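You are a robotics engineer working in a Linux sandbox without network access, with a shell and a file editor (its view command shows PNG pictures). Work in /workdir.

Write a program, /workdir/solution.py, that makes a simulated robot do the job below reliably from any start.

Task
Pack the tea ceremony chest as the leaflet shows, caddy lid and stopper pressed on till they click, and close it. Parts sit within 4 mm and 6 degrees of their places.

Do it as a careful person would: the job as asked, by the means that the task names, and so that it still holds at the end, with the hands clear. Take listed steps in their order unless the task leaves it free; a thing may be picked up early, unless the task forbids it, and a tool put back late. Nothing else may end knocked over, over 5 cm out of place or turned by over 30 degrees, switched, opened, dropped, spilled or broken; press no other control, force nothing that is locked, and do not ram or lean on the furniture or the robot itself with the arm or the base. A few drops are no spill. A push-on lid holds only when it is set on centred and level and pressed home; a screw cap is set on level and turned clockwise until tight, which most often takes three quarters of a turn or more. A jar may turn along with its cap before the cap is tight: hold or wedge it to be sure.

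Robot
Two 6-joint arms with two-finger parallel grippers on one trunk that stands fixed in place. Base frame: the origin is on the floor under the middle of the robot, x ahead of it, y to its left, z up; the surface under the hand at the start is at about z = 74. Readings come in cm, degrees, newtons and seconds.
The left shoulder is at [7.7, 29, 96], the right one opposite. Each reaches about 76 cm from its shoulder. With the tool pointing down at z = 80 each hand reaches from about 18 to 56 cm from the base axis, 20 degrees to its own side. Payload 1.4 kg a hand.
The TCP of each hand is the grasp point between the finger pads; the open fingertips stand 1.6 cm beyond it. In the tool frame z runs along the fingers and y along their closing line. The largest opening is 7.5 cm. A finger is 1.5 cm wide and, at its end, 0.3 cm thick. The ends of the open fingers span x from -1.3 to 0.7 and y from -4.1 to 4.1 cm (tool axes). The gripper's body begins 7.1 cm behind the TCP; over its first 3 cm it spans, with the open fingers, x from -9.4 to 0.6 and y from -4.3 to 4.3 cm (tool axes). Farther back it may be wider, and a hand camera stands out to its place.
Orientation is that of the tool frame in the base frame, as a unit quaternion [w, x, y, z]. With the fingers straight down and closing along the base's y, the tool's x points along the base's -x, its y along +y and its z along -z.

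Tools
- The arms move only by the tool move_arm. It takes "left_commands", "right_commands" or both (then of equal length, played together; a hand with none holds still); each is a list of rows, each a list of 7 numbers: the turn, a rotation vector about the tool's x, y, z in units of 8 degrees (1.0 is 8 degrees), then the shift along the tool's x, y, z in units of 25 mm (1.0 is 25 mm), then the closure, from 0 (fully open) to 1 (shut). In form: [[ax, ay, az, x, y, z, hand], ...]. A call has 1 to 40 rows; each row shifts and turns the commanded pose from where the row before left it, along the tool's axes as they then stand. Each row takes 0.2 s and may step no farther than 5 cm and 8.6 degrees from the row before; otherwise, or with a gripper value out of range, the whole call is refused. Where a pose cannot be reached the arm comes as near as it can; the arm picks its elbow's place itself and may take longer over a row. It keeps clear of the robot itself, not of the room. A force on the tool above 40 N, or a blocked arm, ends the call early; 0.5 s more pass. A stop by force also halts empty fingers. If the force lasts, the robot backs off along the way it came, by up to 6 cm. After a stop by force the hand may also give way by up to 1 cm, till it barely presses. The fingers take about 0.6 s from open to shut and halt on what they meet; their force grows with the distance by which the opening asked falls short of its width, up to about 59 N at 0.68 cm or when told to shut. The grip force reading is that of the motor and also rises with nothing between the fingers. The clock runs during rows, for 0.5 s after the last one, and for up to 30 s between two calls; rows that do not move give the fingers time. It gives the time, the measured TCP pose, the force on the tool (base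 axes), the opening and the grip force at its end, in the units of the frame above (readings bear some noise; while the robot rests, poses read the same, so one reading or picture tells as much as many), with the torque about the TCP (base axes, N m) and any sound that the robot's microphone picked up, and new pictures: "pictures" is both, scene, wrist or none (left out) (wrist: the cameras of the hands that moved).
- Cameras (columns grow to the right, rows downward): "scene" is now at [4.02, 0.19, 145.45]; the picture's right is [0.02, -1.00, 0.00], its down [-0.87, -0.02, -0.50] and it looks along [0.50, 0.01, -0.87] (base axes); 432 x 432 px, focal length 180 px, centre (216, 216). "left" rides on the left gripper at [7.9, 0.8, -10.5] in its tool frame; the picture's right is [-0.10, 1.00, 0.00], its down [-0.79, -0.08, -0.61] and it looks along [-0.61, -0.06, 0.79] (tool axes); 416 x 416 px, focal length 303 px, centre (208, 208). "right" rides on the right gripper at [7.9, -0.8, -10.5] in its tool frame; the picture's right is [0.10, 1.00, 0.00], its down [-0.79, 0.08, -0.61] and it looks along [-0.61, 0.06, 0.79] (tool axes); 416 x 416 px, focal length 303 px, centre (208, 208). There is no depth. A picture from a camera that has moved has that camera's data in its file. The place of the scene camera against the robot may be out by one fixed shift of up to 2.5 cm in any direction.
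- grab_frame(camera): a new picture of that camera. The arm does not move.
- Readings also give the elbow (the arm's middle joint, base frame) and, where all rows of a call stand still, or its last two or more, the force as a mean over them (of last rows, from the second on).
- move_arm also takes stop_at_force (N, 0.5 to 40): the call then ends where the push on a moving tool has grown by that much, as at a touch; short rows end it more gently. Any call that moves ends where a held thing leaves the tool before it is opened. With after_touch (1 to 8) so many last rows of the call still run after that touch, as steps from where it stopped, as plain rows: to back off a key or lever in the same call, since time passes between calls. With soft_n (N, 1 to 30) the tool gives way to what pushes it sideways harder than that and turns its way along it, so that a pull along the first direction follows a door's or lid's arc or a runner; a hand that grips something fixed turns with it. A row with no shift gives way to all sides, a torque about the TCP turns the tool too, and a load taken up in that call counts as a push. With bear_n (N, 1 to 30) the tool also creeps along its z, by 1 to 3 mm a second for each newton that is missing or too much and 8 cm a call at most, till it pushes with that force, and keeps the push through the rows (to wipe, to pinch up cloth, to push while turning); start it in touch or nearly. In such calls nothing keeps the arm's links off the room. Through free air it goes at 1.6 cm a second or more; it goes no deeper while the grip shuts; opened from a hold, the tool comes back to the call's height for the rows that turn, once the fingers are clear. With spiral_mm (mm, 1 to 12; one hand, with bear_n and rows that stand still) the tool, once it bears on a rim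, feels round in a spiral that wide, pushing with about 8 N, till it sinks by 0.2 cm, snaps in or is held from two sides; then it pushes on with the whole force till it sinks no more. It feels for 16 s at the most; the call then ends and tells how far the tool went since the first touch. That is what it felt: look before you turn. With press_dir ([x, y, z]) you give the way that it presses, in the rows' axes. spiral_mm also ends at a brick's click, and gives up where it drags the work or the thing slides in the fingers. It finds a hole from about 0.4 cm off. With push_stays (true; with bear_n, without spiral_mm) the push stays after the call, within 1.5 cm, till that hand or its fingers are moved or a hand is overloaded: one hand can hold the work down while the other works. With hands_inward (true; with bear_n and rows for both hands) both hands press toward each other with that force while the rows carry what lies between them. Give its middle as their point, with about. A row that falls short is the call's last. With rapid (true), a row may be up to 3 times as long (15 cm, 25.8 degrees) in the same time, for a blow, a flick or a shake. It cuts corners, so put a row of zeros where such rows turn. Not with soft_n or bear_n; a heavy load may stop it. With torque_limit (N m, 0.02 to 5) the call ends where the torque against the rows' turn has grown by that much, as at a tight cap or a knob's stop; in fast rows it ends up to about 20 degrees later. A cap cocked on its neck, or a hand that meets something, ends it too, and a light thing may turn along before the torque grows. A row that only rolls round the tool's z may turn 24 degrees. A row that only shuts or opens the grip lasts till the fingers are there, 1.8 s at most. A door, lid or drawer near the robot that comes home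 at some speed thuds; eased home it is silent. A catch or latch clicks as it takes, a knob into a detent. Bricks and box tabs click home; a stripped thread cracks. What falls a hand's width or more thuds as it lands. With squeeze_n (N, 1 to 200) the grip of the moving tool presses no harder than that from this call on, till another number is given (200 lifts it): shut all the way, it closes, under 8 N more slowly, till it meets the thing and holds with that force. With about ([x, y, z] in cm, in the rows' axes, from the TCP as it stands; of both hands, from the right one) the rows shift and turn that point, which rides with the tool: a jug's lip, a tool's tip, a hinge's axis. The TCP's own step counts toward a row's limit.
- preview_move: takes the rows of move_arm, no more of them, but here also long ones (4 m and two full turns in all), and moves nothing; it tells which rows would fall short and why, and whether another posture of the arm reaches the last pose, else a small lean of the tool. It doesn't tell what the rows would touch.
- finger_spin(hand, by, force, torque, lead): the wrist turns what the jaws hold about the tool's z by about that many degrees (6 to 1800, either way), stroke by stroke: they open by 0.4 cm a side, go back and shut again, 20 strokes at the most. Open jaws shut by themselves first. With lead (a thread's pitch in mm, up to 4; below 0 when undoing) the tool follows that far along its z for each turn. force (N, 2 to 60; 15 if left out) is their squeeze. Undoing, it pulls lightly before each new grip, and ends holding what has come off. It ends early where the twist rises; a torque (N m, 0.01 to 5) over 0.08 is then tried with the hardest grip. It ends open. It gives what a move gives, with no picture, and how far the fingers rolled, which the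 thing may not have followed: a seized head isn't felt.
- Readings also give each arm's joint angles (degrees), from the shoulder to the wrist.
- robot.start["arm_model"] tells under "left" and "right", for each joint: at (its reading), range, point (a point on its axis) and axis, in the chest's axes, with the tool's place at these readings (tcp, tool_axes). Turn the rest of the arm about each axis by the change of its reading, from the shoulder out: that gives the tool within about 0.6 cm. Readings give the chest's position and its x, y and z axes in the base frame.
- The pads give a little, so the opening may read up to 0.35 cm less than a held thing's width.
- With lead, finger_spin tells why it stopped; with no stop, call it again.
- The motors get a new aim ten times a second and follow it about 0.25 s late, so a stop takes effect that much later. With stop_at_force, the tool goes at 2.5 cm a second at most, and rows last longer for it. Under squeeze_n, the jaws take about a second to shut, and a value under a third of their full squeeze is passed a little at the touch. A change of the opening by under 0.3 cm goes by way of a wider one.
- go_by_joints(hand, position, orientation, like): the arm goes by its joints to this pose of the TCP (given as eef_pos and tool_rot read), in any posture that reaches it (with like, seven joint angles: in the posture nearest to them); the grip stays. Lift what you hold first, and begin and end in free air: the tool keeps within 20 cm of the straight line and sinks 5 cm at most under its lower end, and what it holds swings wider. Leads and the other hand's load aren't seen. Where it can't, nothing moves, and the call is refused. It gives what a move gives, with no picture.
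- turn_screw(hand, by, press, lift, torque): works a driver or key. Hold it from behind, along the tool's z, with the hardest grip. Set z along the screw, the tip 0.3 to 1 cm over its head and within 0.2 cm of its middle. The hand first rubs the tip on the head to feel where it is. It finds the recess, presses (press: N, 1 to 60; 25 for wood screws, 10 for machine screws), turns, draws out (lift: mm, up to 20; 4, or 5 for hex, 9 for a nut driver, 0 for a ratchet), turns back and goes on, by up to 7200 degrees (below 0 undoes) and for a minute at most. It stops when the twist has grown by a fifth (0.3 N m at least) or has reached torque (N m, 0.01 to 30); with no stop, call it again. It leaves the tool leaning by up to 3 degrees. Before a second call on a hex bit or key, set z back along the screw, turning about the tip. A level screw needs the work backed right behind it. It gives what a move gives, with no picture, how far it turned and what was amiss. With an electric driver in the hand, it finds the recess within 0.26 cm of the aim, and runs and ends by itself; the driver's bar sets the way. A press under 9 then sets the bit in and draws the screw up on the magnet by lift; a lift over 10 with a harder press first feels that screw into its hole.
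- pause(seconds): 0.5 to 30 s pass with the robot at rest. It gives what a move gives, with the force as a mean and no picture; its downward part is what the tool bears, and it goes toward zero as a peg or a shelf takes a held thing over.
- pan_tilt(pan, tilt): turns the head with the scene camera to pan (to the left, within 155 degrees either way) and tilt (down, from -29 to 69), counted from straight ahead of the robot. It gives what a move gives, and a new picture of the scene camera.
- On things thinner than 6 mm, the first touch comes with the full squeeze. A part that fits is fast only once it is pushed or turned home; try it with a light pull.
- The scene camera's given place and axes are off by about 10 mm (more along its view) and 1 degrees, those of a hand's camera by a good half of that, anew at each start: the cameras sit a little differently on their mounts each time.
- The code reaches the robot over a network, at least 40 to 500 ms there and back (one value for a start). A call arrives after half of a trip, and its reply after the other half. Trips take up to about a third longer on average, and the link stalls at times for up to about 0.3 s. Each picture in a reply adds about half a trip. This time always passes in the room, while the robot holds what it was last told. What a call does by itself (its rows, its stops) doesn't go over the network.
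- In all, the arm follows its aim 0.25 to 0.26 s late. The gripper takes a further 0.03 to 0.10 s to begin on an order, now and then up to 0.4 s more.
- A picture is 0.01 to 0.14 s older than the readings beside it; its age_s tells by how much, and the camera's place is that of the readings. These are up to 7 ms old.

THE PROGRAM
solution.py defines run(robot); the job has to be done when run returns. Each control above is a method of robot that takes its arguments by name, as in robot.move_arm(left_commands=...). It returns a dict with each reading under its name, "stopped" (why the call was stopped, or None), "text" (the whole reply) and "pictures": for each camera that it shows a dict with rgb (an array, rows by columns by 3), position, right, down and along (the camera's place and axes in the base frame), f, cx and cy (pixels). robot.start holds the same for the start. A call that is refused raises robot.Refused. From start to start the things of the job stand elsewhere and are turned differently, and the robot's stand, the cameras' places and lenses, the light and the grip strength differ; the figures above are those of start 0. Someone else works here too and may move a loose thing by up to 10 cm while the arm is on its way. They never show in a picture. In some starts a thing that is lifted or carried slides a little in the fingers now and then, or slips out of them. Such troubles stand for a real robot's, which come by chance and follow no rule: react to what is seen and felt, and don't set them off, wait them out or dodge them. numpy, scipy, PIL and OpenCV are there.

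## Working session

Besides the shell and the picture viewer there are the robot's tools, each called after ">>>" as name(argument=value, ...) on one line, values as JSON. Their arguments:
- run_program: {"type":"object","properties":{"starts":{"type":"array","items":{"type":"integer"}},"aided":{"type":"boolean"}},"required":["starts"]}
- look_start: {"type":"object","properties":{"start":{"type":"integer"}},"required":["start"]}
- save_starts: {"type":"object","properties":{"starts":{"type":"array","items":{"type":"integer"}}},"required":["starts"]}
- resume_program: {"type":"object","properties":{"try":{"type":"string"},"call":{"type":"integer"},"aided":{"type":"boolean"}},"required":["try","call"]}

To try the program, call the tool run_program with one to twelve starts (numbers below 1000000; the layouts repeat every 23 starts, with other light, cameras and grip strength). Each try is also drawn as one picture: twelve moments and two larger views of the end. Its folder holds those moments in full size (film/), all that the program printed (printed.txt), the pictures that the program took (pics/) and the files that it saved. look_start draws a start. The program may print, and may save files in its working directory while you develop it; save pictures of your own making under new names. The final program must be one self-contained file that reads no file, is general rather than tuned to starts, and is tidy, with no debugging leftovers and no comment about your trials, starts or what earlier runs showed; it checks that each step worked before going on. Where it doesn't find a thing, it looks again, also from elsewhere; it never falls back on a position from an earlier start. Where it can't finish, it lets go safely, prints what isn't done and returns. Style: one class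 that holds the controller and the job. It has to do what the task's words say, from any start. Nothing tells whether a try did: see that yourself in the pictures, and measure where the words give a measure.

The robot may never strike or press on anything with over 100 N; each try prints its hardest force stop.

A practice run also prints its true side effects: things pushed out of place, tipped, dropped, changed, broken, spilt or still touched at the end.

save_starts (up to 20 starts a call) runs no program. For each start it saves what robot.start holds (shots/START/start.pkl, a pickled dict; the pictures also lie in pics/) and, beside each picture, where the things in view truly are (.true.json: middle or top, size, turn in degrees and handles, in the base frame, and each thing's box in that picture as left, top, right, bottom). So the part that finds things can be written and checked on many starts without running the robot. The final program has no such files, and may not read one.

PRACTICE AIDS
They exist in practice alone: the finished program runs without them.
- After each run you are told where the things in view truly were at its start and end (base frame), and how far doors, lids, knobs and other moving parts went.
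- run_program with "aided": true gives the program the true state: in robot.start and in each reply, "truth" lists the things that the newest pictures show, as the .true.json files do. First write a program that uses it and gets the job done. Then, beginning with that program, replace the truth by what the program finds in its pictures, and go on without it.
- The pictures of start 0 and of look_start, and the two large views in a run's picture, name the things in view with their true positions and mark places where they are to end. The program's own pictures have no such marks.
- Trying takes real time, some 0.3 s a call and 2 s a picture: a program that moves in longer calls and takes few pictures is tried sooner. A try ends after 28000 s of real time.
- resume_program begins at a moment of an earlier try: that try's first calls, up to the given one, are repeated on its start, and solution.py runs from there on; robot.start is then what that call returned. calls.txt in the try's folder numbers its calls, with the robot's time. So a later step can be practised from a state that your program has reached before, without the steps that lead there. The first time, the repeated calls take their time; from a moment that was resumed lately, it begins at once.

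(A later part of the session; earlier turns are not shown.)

View /workdir/tmp/m.png

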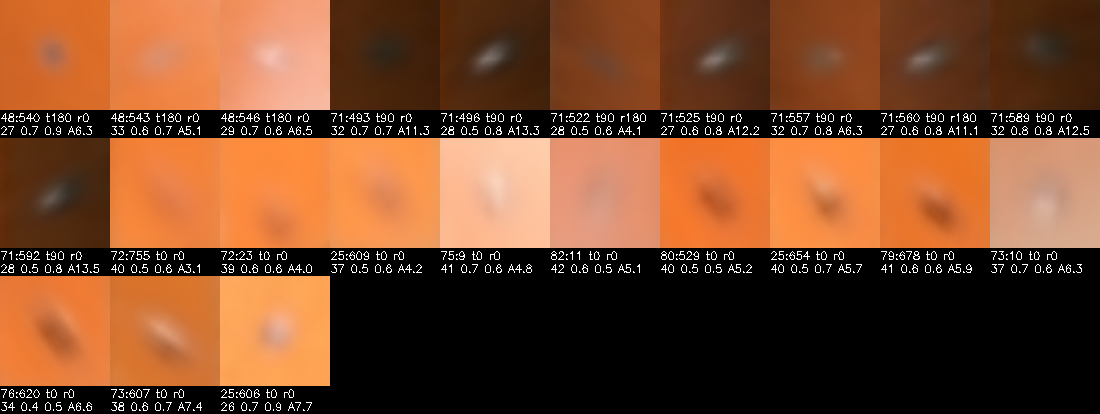

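```bash
cd /workdir; wc -l src/*.py; cat src/f_seeing.py
```

```text
   348 src/a_geom.py
    51 src/b_parts.py
    37 src/c_colour.py
   186 src/c_vision.py
   317 src/c_where.py
   104 src/d_paths.py
   212 src/d_plans.py
    33 src/e_class.py
   108 src/f_belief.py
   280 src/f_seeing.py
   179 src/g_motion.py
    96 src/h_plan.py
   258 src/i_handle.py
   169 src/y_job.py
    80 src/z_dev.py
  2458 total
    # ---------------------------------------------------------------------------- seeing

    def views_of(self, reply):
        return [self.aligned(make_view(hand, reply["pictures"][hand], self.state))
                for hand in SIDE if hand in (reply.get("pictures") or {})]

    def aligned(self, view):
        """A view with its pose, colours and mask of the robot as they are now believed to have been."""
        self.advance(view.state)
        view.pose, view.gains = self.at(view.camera), self.gains.get(view.hand, view.gains)
        mask_robot(view, {hand: (self.at(hand), self.body(hand)) for hand in SIDE})
        return view

    def calibrate(self, view):
        """Find how a hand's camera sits from the outline of the fingers."""
        whole = Record(**{**vars(self.aligned(view)), "clear": view.frame})
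        slope, tool = self.relation(view.hand, view.camera), self.at(view.hand)
        guesses = [np.r_[depth * (inverse(tool) @ view.pose)[:3, 2], 0, 0, 0] for depth in (-1.4, -0.7, 0, 0.7, 1.4)]
        fits = [fit(view.hand, finger_edges(view.state.opening[view.hand]), tool @ nudge(guess),
                    slope @ self.covariance @ slope.T + FIT_FLOOR, [whole], {}) for guess in guesses]
        guess, found = max(zip(guesses, fits), key=lambda pair: pair[1].match)
        self.update(slope, found.information, found.pull + found.information @ guess, 0.98)

    def measure(self, name, view):
        """Fit a part to a view within the present doubt.  Gives the fit, and how each unknown bears on it."""
        T, slope, view.pose = self.at(name), self.relation(name, view.camera), self.at(view.camera)
        arm, k = self.arms[view.hand], list(PARTS).index(name)
        sight = slope[:3, arm.depth_slot.start + k] = PARTS[name].middle - apply(inverse(T), view.pose[:3, 3])
        return fit(name, PARTS[name].edges, T @ pose(arm.depth_errors[k] * sight),
                   slope @ self.covariance @ slope.T + FIT_FLOOR, [view], self.parts(name)), slope

    def track(self, name, view):
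        """Refine a part's pose in a view, if that shows it well.  Gives how much of it matched."""
        found, slope = self.measure(name, view)
        if not found or found.count < 14 or found.surprise > 6:
            return 0.0
        if found.match > (0.7 if found.share < 0.25 and found.count < 60 else 0.2 if name == "board" else 0.46):
            self.update(slope, found.information, found.pull)
            view.pose = self.at(view.camera)
        return found.match * found.count

    def review(self, views, names):
        """Go through earlier views again and fit these parts in each.  Gives how much of them matched."""
        now, matched = self.state, 0.0
        for view in views:
            self.aligned(view)
            matched += sum(self.track(name, view) for name in names)
        self.advance(now)
        return matched

    def find_board(self, views):
        """Fit the board to some views in several orders, and keep the outcome that matches best."""
        self.gains = {hand: white_balance([view for view in views if view.hand == hand]) for hand in SIDE}
        self.review(views, [])
        guesses = board_guesses(views)
        if not guesses or colour_shares("board", guesses[0], views, {})[0] < 0.2:
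            return False
        now = self.state
        for view in views[:4]:
            self.calibrate(view)
        self.advance(now)
        self.put("board", guesses[0])
        self.loosen("board", (1.5, 1.5, 0), (0, 0, 2.5 * DEG))
        start, outcomes = (self.arms, self.nodes, self.covariance), []
        for first in range(0, len(views), 7):
            self.arms, self.nodes, self.covariance = deepcopy(start)
            outcomes.append((self.review(views[first:] + views[:first], ["board"]), self.arms, self.nodes))
        _, self.arms, self.nodes = max(outcomes, key=lambda outcome: outcome[0])
        self.covariance = 0.1 * start[2]
        return True

    def candidates(self, name, views, near=None, within=16):
        """Fits of a part in some views, anywhere on the table or near a point; the best one first."""
        if not views:
            return []
        if name in RIMS:
            fits = box_fits(name, views, self.parts(name, *self.contents(name)), self.parts().get(name))
        else:
            wanted = (abs(MAP_POINTS - self.at("board")[:2, 3] - (5, 0)) < (28, 62)).all(-1)
            fits = small_fits(name, views, self.parts(name), wanted & (near is None or norm(MAP_POINTS - near[:2]) < within))
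        fits = sorted((found for found in fits if found.score > 0.2), key=lambda found: -found.score)
        return [found for k, found in enumerate(fits) if all(misfit(name, found.pose, better.pose)[0] > 1 for better in fits[:k])]

    def accept(self, name, fits, least):
        """Take up the best of some fits, if it is good enough."""
        good = [found for found in fits if found.score > least]
        if good:
            self.missing.discard(name)
            self.unread |= {name} & set(MARKS)
            self.last_found = name
            self.rest(name, max(good, key=lambda found: found.score).pose)
        return bool(good)

    def rest(self, name, T):
        """Take a part to lie loose at about this pose, and quite upright if it is nearly so on level ground."""
        shape, board = PARTS[name], self.at("board")
        if name in REVERSIBLE and T[2, 2] < 0:
            T = turned_over(name, T, (np.pi, 0, 0))
        if name in RIMS and T[0, 0] < -0.2:
            T = T @ yawed(np.pi)
        if name in MARKS:
            T = laid_flat(name, T, self.parts(name))
        floor = ground(board, apply(T, 0.7 * shape.points[shape.points[:, 2] < 0.1]))
        if tilt_of(T) < (7 if shape.round else 2) * DEG and np.ptp(floor) == 0 and abs(T[2, 3] - floor[0]) < 0.35:
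            self.put(name, yawed(yaw_of(T), (*apply(T, shape.middle)[:2], floor[0])), "board")
            self.loosen(name, (0.25, 0.25, 0.04), (0.3 * DEG, 0.3 * DEG, DEG))
        else:
            self.put(name, T, "board")
            self.shake(name, 0.25)

    def shake(self, name, by):
        """Allow that a part has moved and turned by about so much: between the pads that hold it, or on its support."""
        shape, carrier, T = PARTS[name], self.nodes[name].parent, self.at(name)
        if carrier in SIDE:
            self.loosen(name, by * np.array([0.6, 0.07, 0.6]), by * np.array([0.07, 0.35, 0.07]), self.at(carrier) @ pose(PAD))
        else:
            size = shape.high - shape.middle
            out = by if tilt_of(T) > 5 * DEG else min(by, 0.05 if name == self.box else 0.3)
            self.loosen(name, (by, by, out), 0.6 * np.array([out, out, by]) / np.sqrt(size @ size - size ** 2), T @ pose(shape.middle))

    def look(self, *hands):
        """Fresh views from some hands; the board shows where their cameras truly are."""
        views = [view for hand in hands for view in self.views_of(self.robot.grab_frame(camera=hand))]
        for view in views:
            self.track("board", view)
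        return views

    def confirm(self, name, views, least=0.4):
        """Follow a part in fresh views, also if it has moved a little.  False: not there; None: out of sight."""
        T, slot = self.at(name), self.nodes[name].slot
        kept, best = self.covariance[slot, slot].copy(), None
        for by in (0, 0.4, 1.2):
            self.shake(name, by)
            fits = [self.measure(name, view)[0] for view in views]
            self.covariance[slot, slot] = kept
            counts = np.array([found.count if found else 0 for found in fits])
            hits = counts * [found.match if found else 0 for found in fits]
            match = hits.sum() / (counts.sum() + 6) - 0.1 * np.sqrt(by)
            if best is None or match > best[0]:
                best = match, by, np.argsort(-hits)
            if match > 0.64 or counts.sum() < 25:
                break
        match, by, order = best
        if match < least:
            return None if counts.sum() < 25 else False
        self.shake(name, by)
        for k in order:
            self.track(name, views[k])
        if self.nodes[name].parent == "board" and tilt_of(T) > 30 * DEG:
            self.bed(name)
        if name in MARKS and self.nodes[name].parent not in SIDE:
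            self.check_mark(name, views)
        return True

    def bed(self, name):
        """Take in that a lying part, which is seen close over the table or the board, touches it."""
        for _ in range(2):
            T, points = self.at(name), PARTS[name].points
            room = clearance(apply(T, points), {"board": self.at("board")})
            lever = np.r_[T[2, :3], np.cross(points[room.argmin()], T[2, :3])]
            if room.min() < 0.7:
                self.update(self.relation(name, "board"), 200 * np.outer(lever, lever), -200 * lever * room.min())

    def check_mark(self, name, views):
        """Take a bar to lie another way round if its mark clearly shows that.  Gives how well the mark is seen."""
        known, old = self.parts(name), self.at(name)
        new = right_way_round(name, old, views, known)
        before, after = (mark_strength(name, T, views, known) for T in (old, new))
        if after > max(PLAIN_MARK, before + 0.12):
            self.rest(name, new)
        return after

    def read_mark(self, name):
        """Look closely for a bar's mark on each face that may bear it.  If none shows it, it is underneath."""
        rolls = (0, 180) if PARTS[name].patches else (0, 90, 180, 270)
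        poses = [turned_over(name, self.at(name), (0, roll * DEG, 0)) for roll in rolls]
        for T in (T for T in poses if T[2, 2] > -0.5):
            point = apply(T, np.array([0, MARKS[name][0], PARTS[name].high[2]]))
            views = self.inspect(name, point, 1, [point + way for way in directions(30) if way @ T[:3, 2] < 0.1])
            if self.confirm(name, views[-1:]) is False:
                self.lose(name, "is not where it was")
            self.review(views, [name])
            if self.check_mark(name, views) > PLAIN_MARK:
                break
        else:
            self.rest(name, min(poses, key=lambda T: T[2, 2]))
        self.unread.discard(name)

    def tour(self):
        """Lead both hands over the table, by another way than last time, and collect their views."""
        views = []
        for step in range(len(LOOKOUTS)):
            goals = {hand: joints_for(hand, lookout(hand, step + 3 * (hand == "left"), 5 * (self.tours % 3)))
                     for hand in SIDE}
            reply = self.follow({hand: paced(hand, np.linspace(self.state.q[hand], goal, 12))
                                 for hand, goal in goals.items()}, pictures="wrist")
            views += self.views_of(reply)
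            for arm in self.arms.values():
                arm.opening = WIDE
        self.tours += 1
        return views

    def survey(self):
        """Look the table over; learn the errors of the cameras and arms, and where the parts lie."""
        views = self.views_of(self.robot.start)
        for hand, arm in self.arms.items():
            self.anchor(hand)
            arm.opening = 3.0
        views += self.tour()
        while not self.find_board(views):
            if self.tours > 2:
                raise RuntimeError("the work board is not in sight")
            views += self.tour()
        self.make_map(views)
        for name in PARTS:
            if name not in self.nodes and not self.examine(name, views):
                self.search(name)
        self.last_found = None

    def make_map(self, views):
        """Find the parts in some views.  Each large one serves to fit the cameras and arms afresh."""
        doubt = self.covariance.copy()
        for name in ("board", *RIMS):
            if name == "board" or self.accept(name, self.candidates(name, views), 0.4):
                self.covariance[:len(doubt)] = self.covariance[:, :len(doubt)] = 0
                self.covariance[:len(doubt), :len(doubt)] = doubt
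                self.review(views, list(self.parts())[::-1])
        for name in PARTS:
            if name not in self.nodes:
                self.accept(name, self.candidates(name, views), SURE)

    def inspect(self, name, point, within, shunned=()):
        """Views of where a part may lie, within some distance of a point: from three sides, but not the shunned ones."""
        views, spread = [], min(within + max(PARTS[name].radius - 6, 0), 12)
        distances = min(15 + 2 * spread, 31) + np.array([0, 5, 10])
        for _ in range(3):
            for hand in sorted(SIDE, key=lambda hand: norm(point - shoulder(hand))):
                eyes = [*shunned, *(view.pose[:3, 3] for view in views)]
                if not self.held(hand) and self.watch(hand, point + directions(40) * (spread, spread, 0), name, distances, eyes):
                    views += [view for view in self.look(hand) if all(norm(view.pose[:3, 3] - eye) > 4 for eye in eyes)]
                    if len(views) > len(eyes):
                        break
        self.review(views, list(self.parts(name)))
        return views

    def look_closer(self, name, guess, views, enough):
        """Fits of a part in close views of a guess.  Far from the board these may disagree; then each counts alone."""
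        point = apply(guess.pose, PARTS[name].middle)
        close = self.inspect(name, point, 2)
        fits = self.candidates(name, close if len(close) > 1 else close + views, point, 7)
        if PARTS[name].round and len(close) > 1 and all(found.score < enough for found in fits):
            fits += [Record(pose=found.pose, score=0.8 * lone_credit(name, found.pose, close, self.parts(name)))
                     for found in (guess, *fits[:1])]
        return fits

    def examine(self, name, views, near=None, least=0.42):
        """Find a part in some views, with a close look at each place that leaves doubt."""
        fits, guesses = [], self.candidates(name, views, near)[:3]
        for guess, rival in zip(guesses, [other.score for other in guesses[1:]] + [0]):
            enough = np.clip(rival + 0.2, least - 0.06 * (name in RIMS), SURE)
            fits += [guess] if guess.score > SURE else self.look_closer(name, guess, views, enough)
            if self.accept(name, fits, enough):
                return True
        return False

    def search(self, name):
        """Find a part that is not where it was: near that place first, then all over the table."""
        if name in self.nodes:
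            near = apply(self.at(name), PARTS[name].middle)
            if self.examine(name, self.inspect(name, near, 9), near):
                return
        for hand in SIDE:
            if self.held(hand):
                self.set_aside(hand)
            self.travel(hand, lookout(hand, 2))
        views = self.tour()
        self.review(views, list(self.parts(name)))
        if not self.examine(name, views, least=0.33):
            raise RuntimeError("the %s is nowhere to be seen" % name)
```

```bash
cd /workdir; cat src/y_job.py; cat src/c_where.py
```

```text
    # ------------------------------------------------------------------------------- job

    def persist(self, name, step, tries=14):
        """Repeat a step on a part till it reports success, putting things right after each mishap."""
        troubled = False
        for _ in range(tries):
            try:
                if troubled:
                    self.recover()
                troubled = False
                if name in self.missing:
                    self.search(name)
                if step(name):
                    return
            except self.troubles as trouble:
                print("Trying again:", trouble)
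                troubled = True
        raise RuntimeError("the %s could not be brought to its place" % name)

    def recover(self):
        """Leave both hands empty and clear of the parts, and find the chest if it is not where it was."""
        for hand in sorted(SIDE, key=lambda hand: (not self.held(hand), self.at(hand)[2, 3])):
            with suppress(*self.troubles):
                if self.held(hand) and self.arms[hand].sliding:
                    self.let_go(hand, "board")
                self.lift(hand, self.safe_height() + 5 + 5 * bool(self.held(hand)) - self.at(hand)[2, 3])
        if self.box in self.missing:
            self.search(self.box)
        for hand in SIDE:
            if self.held(hand):
                self.set_aside(hand)

    def clear_away(self, name):
        """Move a part out of the area that is kept free.  True once it is out."""
        if sample(free_map({}, self.reserved), map_pixels(apply(self.at(name), PARTS[name].points))).min() > 0.7:
            return True
        spots = [inverse(self.at("board")) @ T for T, _ in stages(name, np.eye(4), self.parts(name), self.reserved)]
        return self.move(name, "board", spots)

    def make_room(self, name, way):
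        """Clear the loose parts out of the way along which an open box is to slide."""
        outline = apply(self.at(name), PARTS[name].points)
        self.reserved = [np.vstack([outline, outline + way])]
        for other in reversed(PLACES):
            if other not in (name, *self.done):
                self.persist(other, self.clear_away)

    def bring_in_reach(self, name):
        """Help a part that no grip brings to its place: draw the chest nearer, or else the part."""
        if not self.done or self.draw_near(self.box):
            if name != "tier":
                self.rake(name)
            elif self.draw_near(name):
                self.make_room(name, (-8, 2, 0))

    def draw_near(self, name):
        """Slide an open box by its wall towards the spot where the hands reach it best.  True if it is there."""
        start, (target, within) = self.at(name), WORK_SPOTS["chest" if name == self.box else name]
        room, outline = free_map(self.parts(name, *self.contents(name)), []), PARTS[name].points

        def cost(T):
            return max(norm(T[:2, 3] - target) - within, 0) + 0.1 * norm((T - start)[:2, 3])

        def free(T):
            spare = sample(room, map_pixels(np.linspace(apply(start, outline), apply(T, outline), 12))).min(1)
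            return (spare > np.minimum(1, spare[0] - 0.3 + np.linspace(0, 0.15, 12) * norm((T - start)[:2, 3]))).all()

        yaw, height = (yaw_of(self.at("board")), start[2, 3]) if name == self.box else (yaw_of(start), TABLE + 1)
        goals = [yawed(turn, (*(start[:2, 3] + (x, y)), height))
                 for x in range(-24, 11) for y in range(-14, 15) for turn in (yaw, yaw_of(start))]
        goal = next(filter(free, sorted(goals, key=cost)), start)
        if cost(start) < max(cost(goal) + 1.2, 3):
            return True
        plan = self.plan(name, [goal], sliding=True)
        if plan is None:
            self.lose(name, "cannot be gripped by its wall")
        if self.pick(name, plan):
            tool = goal @ inverse(self.nodes[name].local)
            self.line(plan.hand, placed(tool, np.r_[tool[:2, 3], self.at(plan.hand)[2, 3]]), speed=0.25, free=False)
            self.let_go(plan.hand, "board")
            if not self.confirm(name, self.look(plan.hand)):
                self.lose(name, "is not where it was left")
        return False

    def place(self, name):
        """What a part goes into, and its pose there.

        In the bowl, which has some play in its ring, that is halfway between the middles of the two.
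        Once it has clicked on, the cap carries the caddy.
        """
        base, at, _ = PLACES[name]
        if name == "cap" and self.clicked(name):
            base, at = "bowl", np.add(at, PLACES["caddy"][1])
        if base == "bowl":
            at = at + apply(inverse(self.at(base)) @ self.at("chest"), np.array(PLACES[base][1])) * (0.5, 0.5, 0)
        return base, pose(at)

    def sits(self, name):
        """Look whether a part is at its place.  In the bowl nothing guides it, so a few tries go into centring it."""
        if misfit(name, self.at(name), self.at(PLACES[name][0]) @ pose(PLACES[name][1]))[0] > 1.5:
            return False
        self.shake(self.box, 0.05)
        views = self.look(*SIDE)
        if self.confirm(self.box, views) is False and name != "lid":
            self.lose(self.box, "is not where it was")
        if not self.confirm(name, views):
            self.search(name)
        base, spot = self.place(name)
        shape, error = PARTS[name], inverse(self.at(base) @ spot) @ self.at(name)
        limit = min(0.11 + 0.04 * len(self.aims[name][1:]) + 0.08 * (name == "cap"), 0.32) if base == "bowl" else 0.36
        return (norm(apply(error, shape.middle)[:2]) < limit and misfit(name, error, np.eye(4))[1] < 5 * DEG
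                and apply(error, shape.points)[:, 2].max() < shape.points[:, 2].max() + 0.28)

    def pack(self, name):
        """Take a part a step towards its place in the chest.  True once it is seen, or heard, to sit there."""
        if name == "stopper" and self.clicked(name):
            return True
        if name in self.unread:
            self.read_mark(name)
        if self.sits(name):
            if name not in CLICKING or self.clicked(name):
                return True
            if self.press_on(name):
                return False
        if self.box == "chest" and norm(self.at("chest")[:2, 3] - self.chest_left_at) > 3:
            if not self.draw_near("chest"):
                return False
            self.chest_left_at = self.at("chest")[:2, 3]
        base, spot = self.place(name)
        miss = (inverse(self.at(base)) @ self.at(name) - spot)[:3, 3] * (1, 1, 0)
        aim_off = (self.aims[name][-1] - 0.4 * miss) * (base == "bowl" and norm(miss) < 1)
        if self.move(name, base, [shifted(spot, aim_off)]):
            self.aims[name].append(aim_off)
        return False

    def work(self):
        self.survey()
        self.make_room("chest", (WORK_SPOTS["chest"][0][0] - self.at("chest")[0, 3], 0, 0))
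        for name in PLACES:
            self.persist(name, self.pack)
            self.done.append(name)
            if name == "tier":
                self.attach("tier", "board")
                self.rest("tier", self.at("tier"))
                self.attach("chest", "tier")
                self.box = "tier"

    def withdraw(self):
        """Put down what a hand still holds, and take both hands clear of the work."""
        with suppress(*self.troubles):
            self.recover()
        for hand in sorted(SIDE, key=lambda hand: self.state.q[hand][0]):
            with suppress(*self.troubles):
                for name in self.contents(hand)[:1]:
                    depth = depth_under(name, self.at(name), self.parts(name))
                    self.line(hand, shifted(self.at(hand), -depth * UP), speed=0.2, free=False)
                    self.let_go(hand, "board")
            with suppress(*self.troubles):
                self.park(hand)


def run(robot):
    packer = Packer(robot)
    try:
        packer.work()
        print("The chest is packed and closed.")
    except packer.troubles as trouble:
        print("Stopped: %s.  Not done: %s." % (trouble, ", ".join(name for name in PLACES if name not in packer.done)))
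    packer.withdraw()
# The map of the table on which parts are searched: rows run along x and columns along y.
MAP_CORNER = np.array([16.0, -78.0])
MAP_CELL = 0.3
MAP_SHAPE = (216, 512)
MAP_POINTS = MAP_CORNER + MAP_CELL * np.moveaxis(np.indices(MAP_SHAPE), 0, -1)

# A fit with this score needs no second look, and a mark of this strength is plainly there.
SURE, PLAIN_MARK = 0.56, 0.6


def flatten(view, image, height):
    """An image of a view, laid out on the map as if all it shows were at one height."""
    x, y, z, origin = inverse(view.pose)[:3].T
    plane = np.c_[MAP_CELL * y, MAP_CELL * x, origin + MAP_CORNER[0] * x + MAP_CORNER[1] * y + height * z]
    lens = np.array([[view.focal, 0, view.centre[0]], [0, view.focal, view.centre[1]], [0, 0, 1]])
    flat = cv2.warpPerspective(image, lens @ plane, MAP_SHAPE[::-1], flags=cv2.INTER_LINEAR | cv2.WARP_INVERSE_MAP)
    rows, columns = np.ogrid[:MAP_SHAPE[0], :MAP_SHAPE[1]]
    flat[plane[2, 0] * columns + plane[2, 1] * rows + plane[2, 2] < 3] = 0
    return flat


def blurred(image, size):
    return cv2.GaussianBlur(image, (0, 0), size / MAP_CELL)


def summits(score, count, apart):
    """The highest cells of a map that lie some way apart."""
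    tops = np.argwhere((score == cv2.dilate(score, np.ones((int(2 * apart / MAP_CELL),) * 2))) & (score > 0))
    return [tuple(cell) for cell in sorted(tops, key=lambda cell: -score[tuple(cell)])[:count]]


def beyond_sides(name, yaw):
    """How far map cells round a part's middle lie beyond its long sides, and beyond its short ones."""
    half = PARTS[name].high[:2]
    cells = int(1.15 * norm(half) / MAP_CELL)
    span = np.arange(-cells, cells + 1) * MAP_CELL
    local = (span[:, None] + 1j * span) * np.exp(-1j * yaw)
    return abs(local.real) - half[0], abs(local.imag) - half[1]


def best_matches(pairs, height):
    """Level poses at which a map agrees best with a pattern; pairs holds the two for each yaw."""
    scores = [cv2.filter2D(np.float32(image), -1, np.float32(pattern), borderType=cv2.BORDER_CONSTANT)
              for image, pattern in pairs.values()]
    yaws = np.array(list(pairs))[np.argmax(scores, 0)]
    return [yawed(yaws[cell], (*MAP_POINTS[cell], height)) for cell in summits(np.max(scores, 0), 4, 1.0)]


def board_guesses(views):
    """Poses at which the board's outline takes in most of the green that some views show."""
    green = sum(flatten(view, view.clear * likeness(view.rgb * view.gains, ["green"]), TABLE + 1) for view in views)
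    share = green / (0.5 + sum(flatten(view, view.clear, TABLE + 1) for view in views))
    outside = {yaw: np.maximum(*beyond_sides("board", yaw)) for yaw in np.arange(-32, 33, 8) * DEG}
    return best_matches({yaw: (blurred(share, 1.5), 2 * (far < 0) - (far < 7)) for yaw, far in outside.items()}, TABLE)


def rectangle_guesses(name, views, height):
    """Poses at which the straight edges of some views, laid out at a height, frame a part."""
    total, seen, pairs = 0, 0.7, {}
    for view in views:
        clear = cv2.erode(flatten(view, view.clear, height), np.ones((3, 3)))
        dx, dy = np.gradient(flatten(view, view.rgb, height), axis=(0, 1))
        doubled = ((dx + 1j * dy) ** 2).sum(-1)
        total, seen = total + clear * doubled / (abs(doubled) + 300), seen + clear
    for yaw in np.arange(-90, 90, 3) * DEG:
        x, y = beyond_sides(name, yaw)
        along = np.float32((total / seen * np.exp(-2j * yaw)).real)
        pairs[yaw] = along, np.sign(x - y) * np.exp(-4.5 * np.maximum(x, y) ** 2)
    return best_matches(pairs, height)


def unexplained(view, known):
    """Where a view shows neither the robot nor a known part."""
    free = np.ones_like(view.clear)
    for name, T in known.items():
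        for body in PARTS[name].solids[name == "board":]:
            fill_hull(free, view, apply(T, body.edges[::3, :3]), 0)
    return view.clear * cv2.erode(free, np.ones((5, 5)))


def faint_edges(view, mask):
    """Where a view shows a sharp edge that is pale on both sides, as of white linen on the table."""
    fine, coarse = (cv2.GaussianBlur(view.rgb, (0, 0), size) for size in (1.0, 2.0))
    pale = cv2.erode(mask * likeness(view.rgb * view.gains, ["white", "wood"]), np.ones((9, 9)))
    white = cv2.dilate(likeness(fine * view.gains, ["white"]), np.ones((5, 5)))
    return cv2.dilate(pale * white * np.clip(norm(fine - coarse) / 2.5 - 0.8, 0, 1), np.ones((5, 5)))


def on_leaflet(board, points):
    """Which of some points lie behind the board, where the leaflet stands with its white paper and its pictures."""
    x, y = np.moveaxis((points[..., :2] - board[:2, 3]) @ board[:2, :2], -1, 0)
    return (x > 17.2) & (abs(y) < 24)


def colour_spots(name, views, known, wanted, faint):
    """Patches that look like a part in all views: each with its middle, the heading of its long side, and its peak."""
    shape, images, layers = PARTS[name], [], []
    for view in views:
        mask = unexplained(view, known)
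        like = faint_edges(view, mask) if faint else likeness(view.rgb * view.gains, shape.colours)
        images.append(np.dstack([mask * like, mask]))
    wanted = wanted * (1 - 0.7 * on_leaflet(known["board"], MAP_POINTS))
    heights = TABLE + np.array([0.9, 1.9, 3.0, 4.5, 6.0, 8.0, 11.0])
    for height in heights:
        like, seen = np.moveaxis(sum(flatten(view, image, height) for view, image in zip(views, images)), -1, 0)
        near, far = (blurred(like, size) / (blurred(seen, size) + (5 if faint else 0.8))
                     for size in (0.4 * shape.high[0], 1.5 * shape.high[0] + 1))
        layers.append((near - far) * wanted * (1 if height < TABLE + 1 + shape.high[2] else 0.6))
    score, spots = np.max(layers, 0), []
    for cell in summits(score, 3 if faint else 5, 2.0):
        level = np.argmax([layer[cell] for layer in layers])
        patches = cv2.connectedComponents((layers[level] > 0.4 * score[cell]).astype(np.uint8))[1]
        patch = np.argwhere(patches == patches[cell]).astype(np.float32)
        middle, sides, angle = cv2.minAreaRect(patch)
        if score[cell] > 0.03:
            spots.append((np.r_[MAP_CORNER + np.array(middle) * MAP_CELL, heights[level]],
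                          (angle + 90 * (sides[0] > sides[1])) * DEG, MAP_POINTS[cell]))
    return spots


def about_middle(name, middle, turn):
    """The pose of a part that has its middle at a point and is turned like another pose."""
    return placed(turn, middle - turn[:3, :3] @ PARTS[name].middle)


def turned_over(name, T, turn):
    """A part's pose after a turn about its middle, given in its own axes."""
    return T @ pose(PARTS[name].middle, turn) @ pose(-PARTS[name].middle)


def laid_flat(name, T, known):
    """The pose of a bar put flat on its lowest face, if it lies on level ground with nothing near that it could lean on."""
    points, middle = apply(T, PARTS[name].points), apply(T, PARTS[name].middle)
    floor = ground(known["board"], points)
    points[:, 2] = floor.min() + 0.5
    if np.ptp(floor) or middle[2] > floor[0] + 1.4 or clearance(points, known).min() < 0.3:
        return T
    axis = T[:3, abs(T[2, :3]).argmax()]
    return about_middle(name, middle, swung(T, axis * np.sign(axis[2]), UP))


def in_sight(points, view, known):
    return ((sample(view.clear, project(view, points)) > 0.99) & ~hidden(points, view.pose[:3, 3], known)
            & ((points - view.pose[:3, 3]) @ view.pose[:3, 2] > 2))


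def colour_shares(name, T, views, known):
    """How much of a part at a pose has its colours in the views, how much of its patches, and of its surroundings."""
    shape, like, seen = PARTS[name], np.array([0.0, 2.0, 0.0]), np.array([1e-6, 2.0, 1e-6])
    for view in views:
        lines, sight = trace(name, shape.solids[0].edges, T, view, {}), unit(view.pose[:3, 3] - apply(T, shape.middle))
        probes = [(2, (lines.pixels + 6 * lines.normal)[lines.outline], shape.colours)]
        for k, local, colours in [(0, 0.8 * (shape.points - shape.middle) + shape.middle, shape.colours)] + [
                (1, piece.points, piece.colours) for piece in shape.patches if sight @ T[:3, :3] @ piece.normal > 0.4]:
            points = apply(T, local)
            probes.append((k, project(view, points[in_sight(points, view, known)]), colours))
        for k, pixels, colours in probes:
            like[k] += likeness(sample(view.rgb, pixels) * view.gains, colours).sum()
            seen[k] += len(pixels)
    return like / seen


def credit(name, found, views, known):
    """How much speaks for a fit: its edges and colours, that it is in plain sight, and that it rests on something."""
    body, patches, around = colour_shares(name, found.pose, views, known)
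    gap = abs(clearance(apply(found.pose, PARTS[name].points), known).min())
    factors = [0.5 + 1.5 * body, 1 if name in MARKS else 0.55 + 0.7 * patches, 1.15 - (0.35 if name == "linen" else 0.6) * around,
               0.45 + 0.7 * found.share, 1.2 - 0.5 * gap, 1 if name in REVERSIBLE else 1.8 + found.pose[2, 2],
               name != "linen" or not on_leaflet(known["board"], apply(found.pose, PARTS[name].middle))]
    return (found.match + 0.4 * found.detail) * found.count / (found.count + 15) * np.clip(factors, 0.55, 1).prod()


def lone_credit(name, T, views, known):
    """The mean credit of a part near a pose, fitted to each view by itself."""
    fits = [fit(name, PARTS[name].edges, T, scatter(0.35, DEG), [view], known, 2.0) for view in views]
    return np.mean([credit(name, found, [view], known) if found else 0 for found, view in zip(fits, views)])


def best_pose(name, guesses, shift, turn, views, known):
    """Fit a resting part from several guesses, and the best of them again."""
    shape, fits = PARTS[name], []
    for keep, narrow in ((5, 1.0), (3, 0.5), (1, 0.25)):
        spread = scatter(shift, turn, pose(shape.middle)) * narrow ** 2
        fits = [found for found in (fit(name, shape.edges, T, spread, views, known, 2.0) for T in guesses) if found]
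        for found in fits:
            found.score = credit(name, found, views, known)
        fits = sorted(fits, key=lambda found: -found.score)[:keep]
        guesses = [found.pose for found in fits]
        if len(guesses) == 5 and shape.round:
            guesses.append(turned_over(name, guesses[0], (np.pi, 0, 0)))
    return fits


def best_views(name, point, views, known):
    """The few views that show the surroundings of a point best."""
    around = point + 0.7 * PARTS[name].high[0] * directions(20) * (1, 1, 0.3)
    worth = [in_sight(around, view, known).mean() / norm(point - view.pose[:3, 3]) for view in views]
    return [views[k] for k in np.argsort(worth)[::-1][:4] if worth[k] > 0.4 * max(worth)]


def tumbled_guesses(name, last, views, known):
    """Poses near a box's last one, level or not, at which its rim lies on edges that no known part explains."""
    rng, (x, y, _) = np.random.default_rng(0), PARTS[name].high
    corners = np.array([[x, y, 0], [-x, y, 0], [-x, -y, 0], [x, -y, 0]])
    rim, fields = np.linspace(corners, np.roll(corners, 1, 0), 8, axis=1).reshape(-1, 3), []
    for view in views:
        rows, columns = np.gradient(view.rgb, axis=(0, 1))
        doubled, free = ((columns + 1j * rows) ** 2).sum(-1), view.clear.copy()
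        for other, T in known.items():
            for pixel in trace(other, PARTS[other].edges, T, view, known).pixels.round().astype(int):
                cv2.circle(free, pixel.tolist(), 4, 0, -1)
        doubled *= free / (abs(doubled) + 60)
        fields.append(np.dstack([doubled.real, doubled.imag]).astype(np.float32))
    twists = rng.normal(size=(40000, 6)) * [4.5, 4.5, 0, 0.3, 0.3, 0.25] + np.r_[last[:2, 3], np.zeros(4)]
    twists[:, 2] = RIMS[name] + rng.uniform(TABLE, min(last[2, 3] + 2, TABLE + 13), len(twists))
    twists[::3, 2:5] = RIMS[name] + last[2, 3], 0, 0
    for blur, keep in ((7, 1500), (5, 800), (3.5, 400), (2.5, 200), (1.8, 200)):
        poses = np.array([nudge(twist) for twist in twists]) @ yawed(yaw_of(last))
        score = np.zeros((len(poses), 4))
        for view, field in zip(views, fields):
            pixels = project(view, apply(poses, rim)).reshape(-1, 4, 8, 2)
            run = (unit(pixels[:, :, -1] - pixels[:, :, 0]) @ [1, -1j]) ** 2
            found = sample(cv2.GaussianBlur(field, (0, 0), blur), pixels).mean(2) @ [1, 1j]
            score = score - (found * run).real
        best = np.argsort(-np.sqrt(score.clip(0) + 0.02).sum(1))[:keep]
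        twists = np.repeat(twists[best], 12, 0) + rng.normal(size=(12 * keep, 6)) * np.repeat([0.06, 0.008], 3) * blur
    return list(poses[best[[0, 10, 50, 150]]])


def box_fits(name, views, known, last):
    """Fits of a wooden box wherever the views show a level rectangle of its size, and near its last pose."""
    guesses = [T for T in rectangle_guesses(name, views, TABLE + 0.7 + RIMS[name])
               if all(norm((T - known[box])[:2, 3]) > 12 for box in RIMS if box in known)]
    if last is not None:
        guesses += tumbled_guesses(name, last, best_views(name, last[:3, 3], views, {}), known)
    return [found for T in guesses for found in best_pose(name, [T @ pose(-UP * RIMS[name])], 0.6, 2 * DEG,
                                                          best_views(name, T[:3, 3], views, known), known)]


def footing(point, known):
    """Where something that is lowered at this x and y meets the table or a known part."""
    column = np.linspace((*point[:2], TABLE + 14), (*point[:2], TABLE), 281)
    return column[np.argmax(clearance(column, known) < 0.02)]


def small_fits(name, views, known, wanted):
    """The best fit of a small part at each place where the views show its colours: outside the boxes first."""
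    shape, fits = PARTS[name], []
    for masked in (known, {other: T for other, T in known.items() if other not in (*RIMS, "bowl")}):
        spots = colour_spots(name, views, masked, wanted, False)
        for point, yaw, peak in spots + (colour_spots(name, views, masked, wanted, True) if name == "linen" else []):
            foot, some = footing(point, known), best_views(name, point, views, known)
            middle = np.r_[point[:2], max(foot[2] + min(shape.high[0], shape.middle[2]), point[2] - 1.5)]
            slides = [pose((0, along, 0)) for along in ((0,) if shape.round else (-4.5, -2.2, 0, 2.2, 4.5))]
            turns = ([swung(np.eye(4), UP, axis + 1e-6) for axis in directions(36)] if shape.round
                     else [yawed(yaw) @ pose(turn=(0, roll * DEG, 0)) for roll in (-25, 0, 25)])
            upright = best_pose(name, [yawed(yaw, foot) @ slide for slide in slides] + [yawed(yaw, footing(peak, known))],
                                (0.7, 0.7, 0.2), (DEG, DEG, 3 * DEG), some, known)
            leaning = best_pose(name, [about_middle(name, middle, turn) @ slide for turn in turns for slide in slides],
                                0.8, 14 * DEG if shape.round else (4 * DEG, 10 * DEG, 3 * DEG), some, known)
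            for found in leaning:
                found.score -= 0.03
            fits += sorted(upright + leaning, key=lambda found: found.score)[-1:]
            if name in MARKS and upright + leaning:
                T = fits[-1].pose = right_way_round(name, fits[-1].pose, views, known)
                sign = colour_shares(name, T, some, known)[1] if shape.patches else mark_strength(name, T, views, known)
                fits[-1].score += 0.3 * (sign - 0.6)
            if fits and fits[-1].score > SURE + 0.05:
                break
        if any(found.score > 0.35 for found in fits):
            break
    for found in fits:
        if name == "holder" and abs(found.pose[2, 2]) < 0.5:
            evidence = hollowness(name, found.pose, views, known)
            found.pose = turned_over(name, found.pose, (np.pi * (evidence < 0), 0, 0))
            found.score = min(found.score, SURE - 0.05 + abs(evidence) / 4)
    return fits


def hollowness(name, T, views, known):
    """How much some views speak for a lying cup being open at its top: the open end is the darker one."""
    shape, evidence = PARTS[name], 0.0
    for view in views:
        for side in (-1, 1):
            points = apply(T, np.vstack([(1 + side) * shape.middle, 0.9 * shape.points + 0.1 * shape.middle]))
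            facing = side * unit(view.pose[:3, 3] - points[0]) @ T[:3, 2]
            if facing > 0.15 and in_sight(points[:1], view, known).all():
                light = sample(view.rgb, project(view, points)).mean(1) + 1
                evidence += side * facing * np.clip(np.log(0.32 * np.percentile(light, 75) / light[0]), -0.5, 0.5)
    return evidence


def mark_strength(name, T, views, known):
    """How clearly some view shows a part's mark, if the part has this pose."""
    along, art = MARKS[name]
    pattern = cv2.resize(np.array([["#+. ".index(cell) for cell in row] for row in art], np.float32), None, fx=2, fy=2)
    pattern = (pattern - pattern.mean()) / pattern.std() / pattern.size
    x, y = (0.05 * (size / 2 - 0.5 - np.arange(size)) for size in np.add(pattern.shape, (8, 14)))
    points = apply(T, np.stack(np.broadcast_arrays(x[:, None], y + along, PARTS[name].high[2]), -1))
    best = 0.0
    for view in views:
        facing = unit(view.pose[:3, 3] - points[0, 0]) @ T[:3, 2]
        if facing > 0.35 and in_sight(points[::5, ::5].reshape(-1, 3), view, known).all():
            blue = sample(view.rgb, project(view, points))[..., 2].copy()
            agreement = cv2.matchTemplate(blue, pattern, cv2.TM_CCOEFF_NORMED)
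            contrast = abs(cv2.matchTemplate(blue, pattern, cv2.TM_CCORR))
            best = max(best, (agreement * contrast / (contrast + 1.5)).max())
    return best


def right_way_round(name, T, views, known):
    """Among the poses with the same outline, the one that suits a part's mark and patches best."""
    poses = [turned_over(name, T @ yawed(yaw), (0, roll * DEG, 0)) for yaw in (0, np.pi) for roll in (0, 90, 180, 270)]
    return max(poses, key=lambda other: max(mark_strength(name, other, views, known), 0.4) + 0.01 * other[2, 2]
               + colour_shares(name, other, views, known)[1])
```

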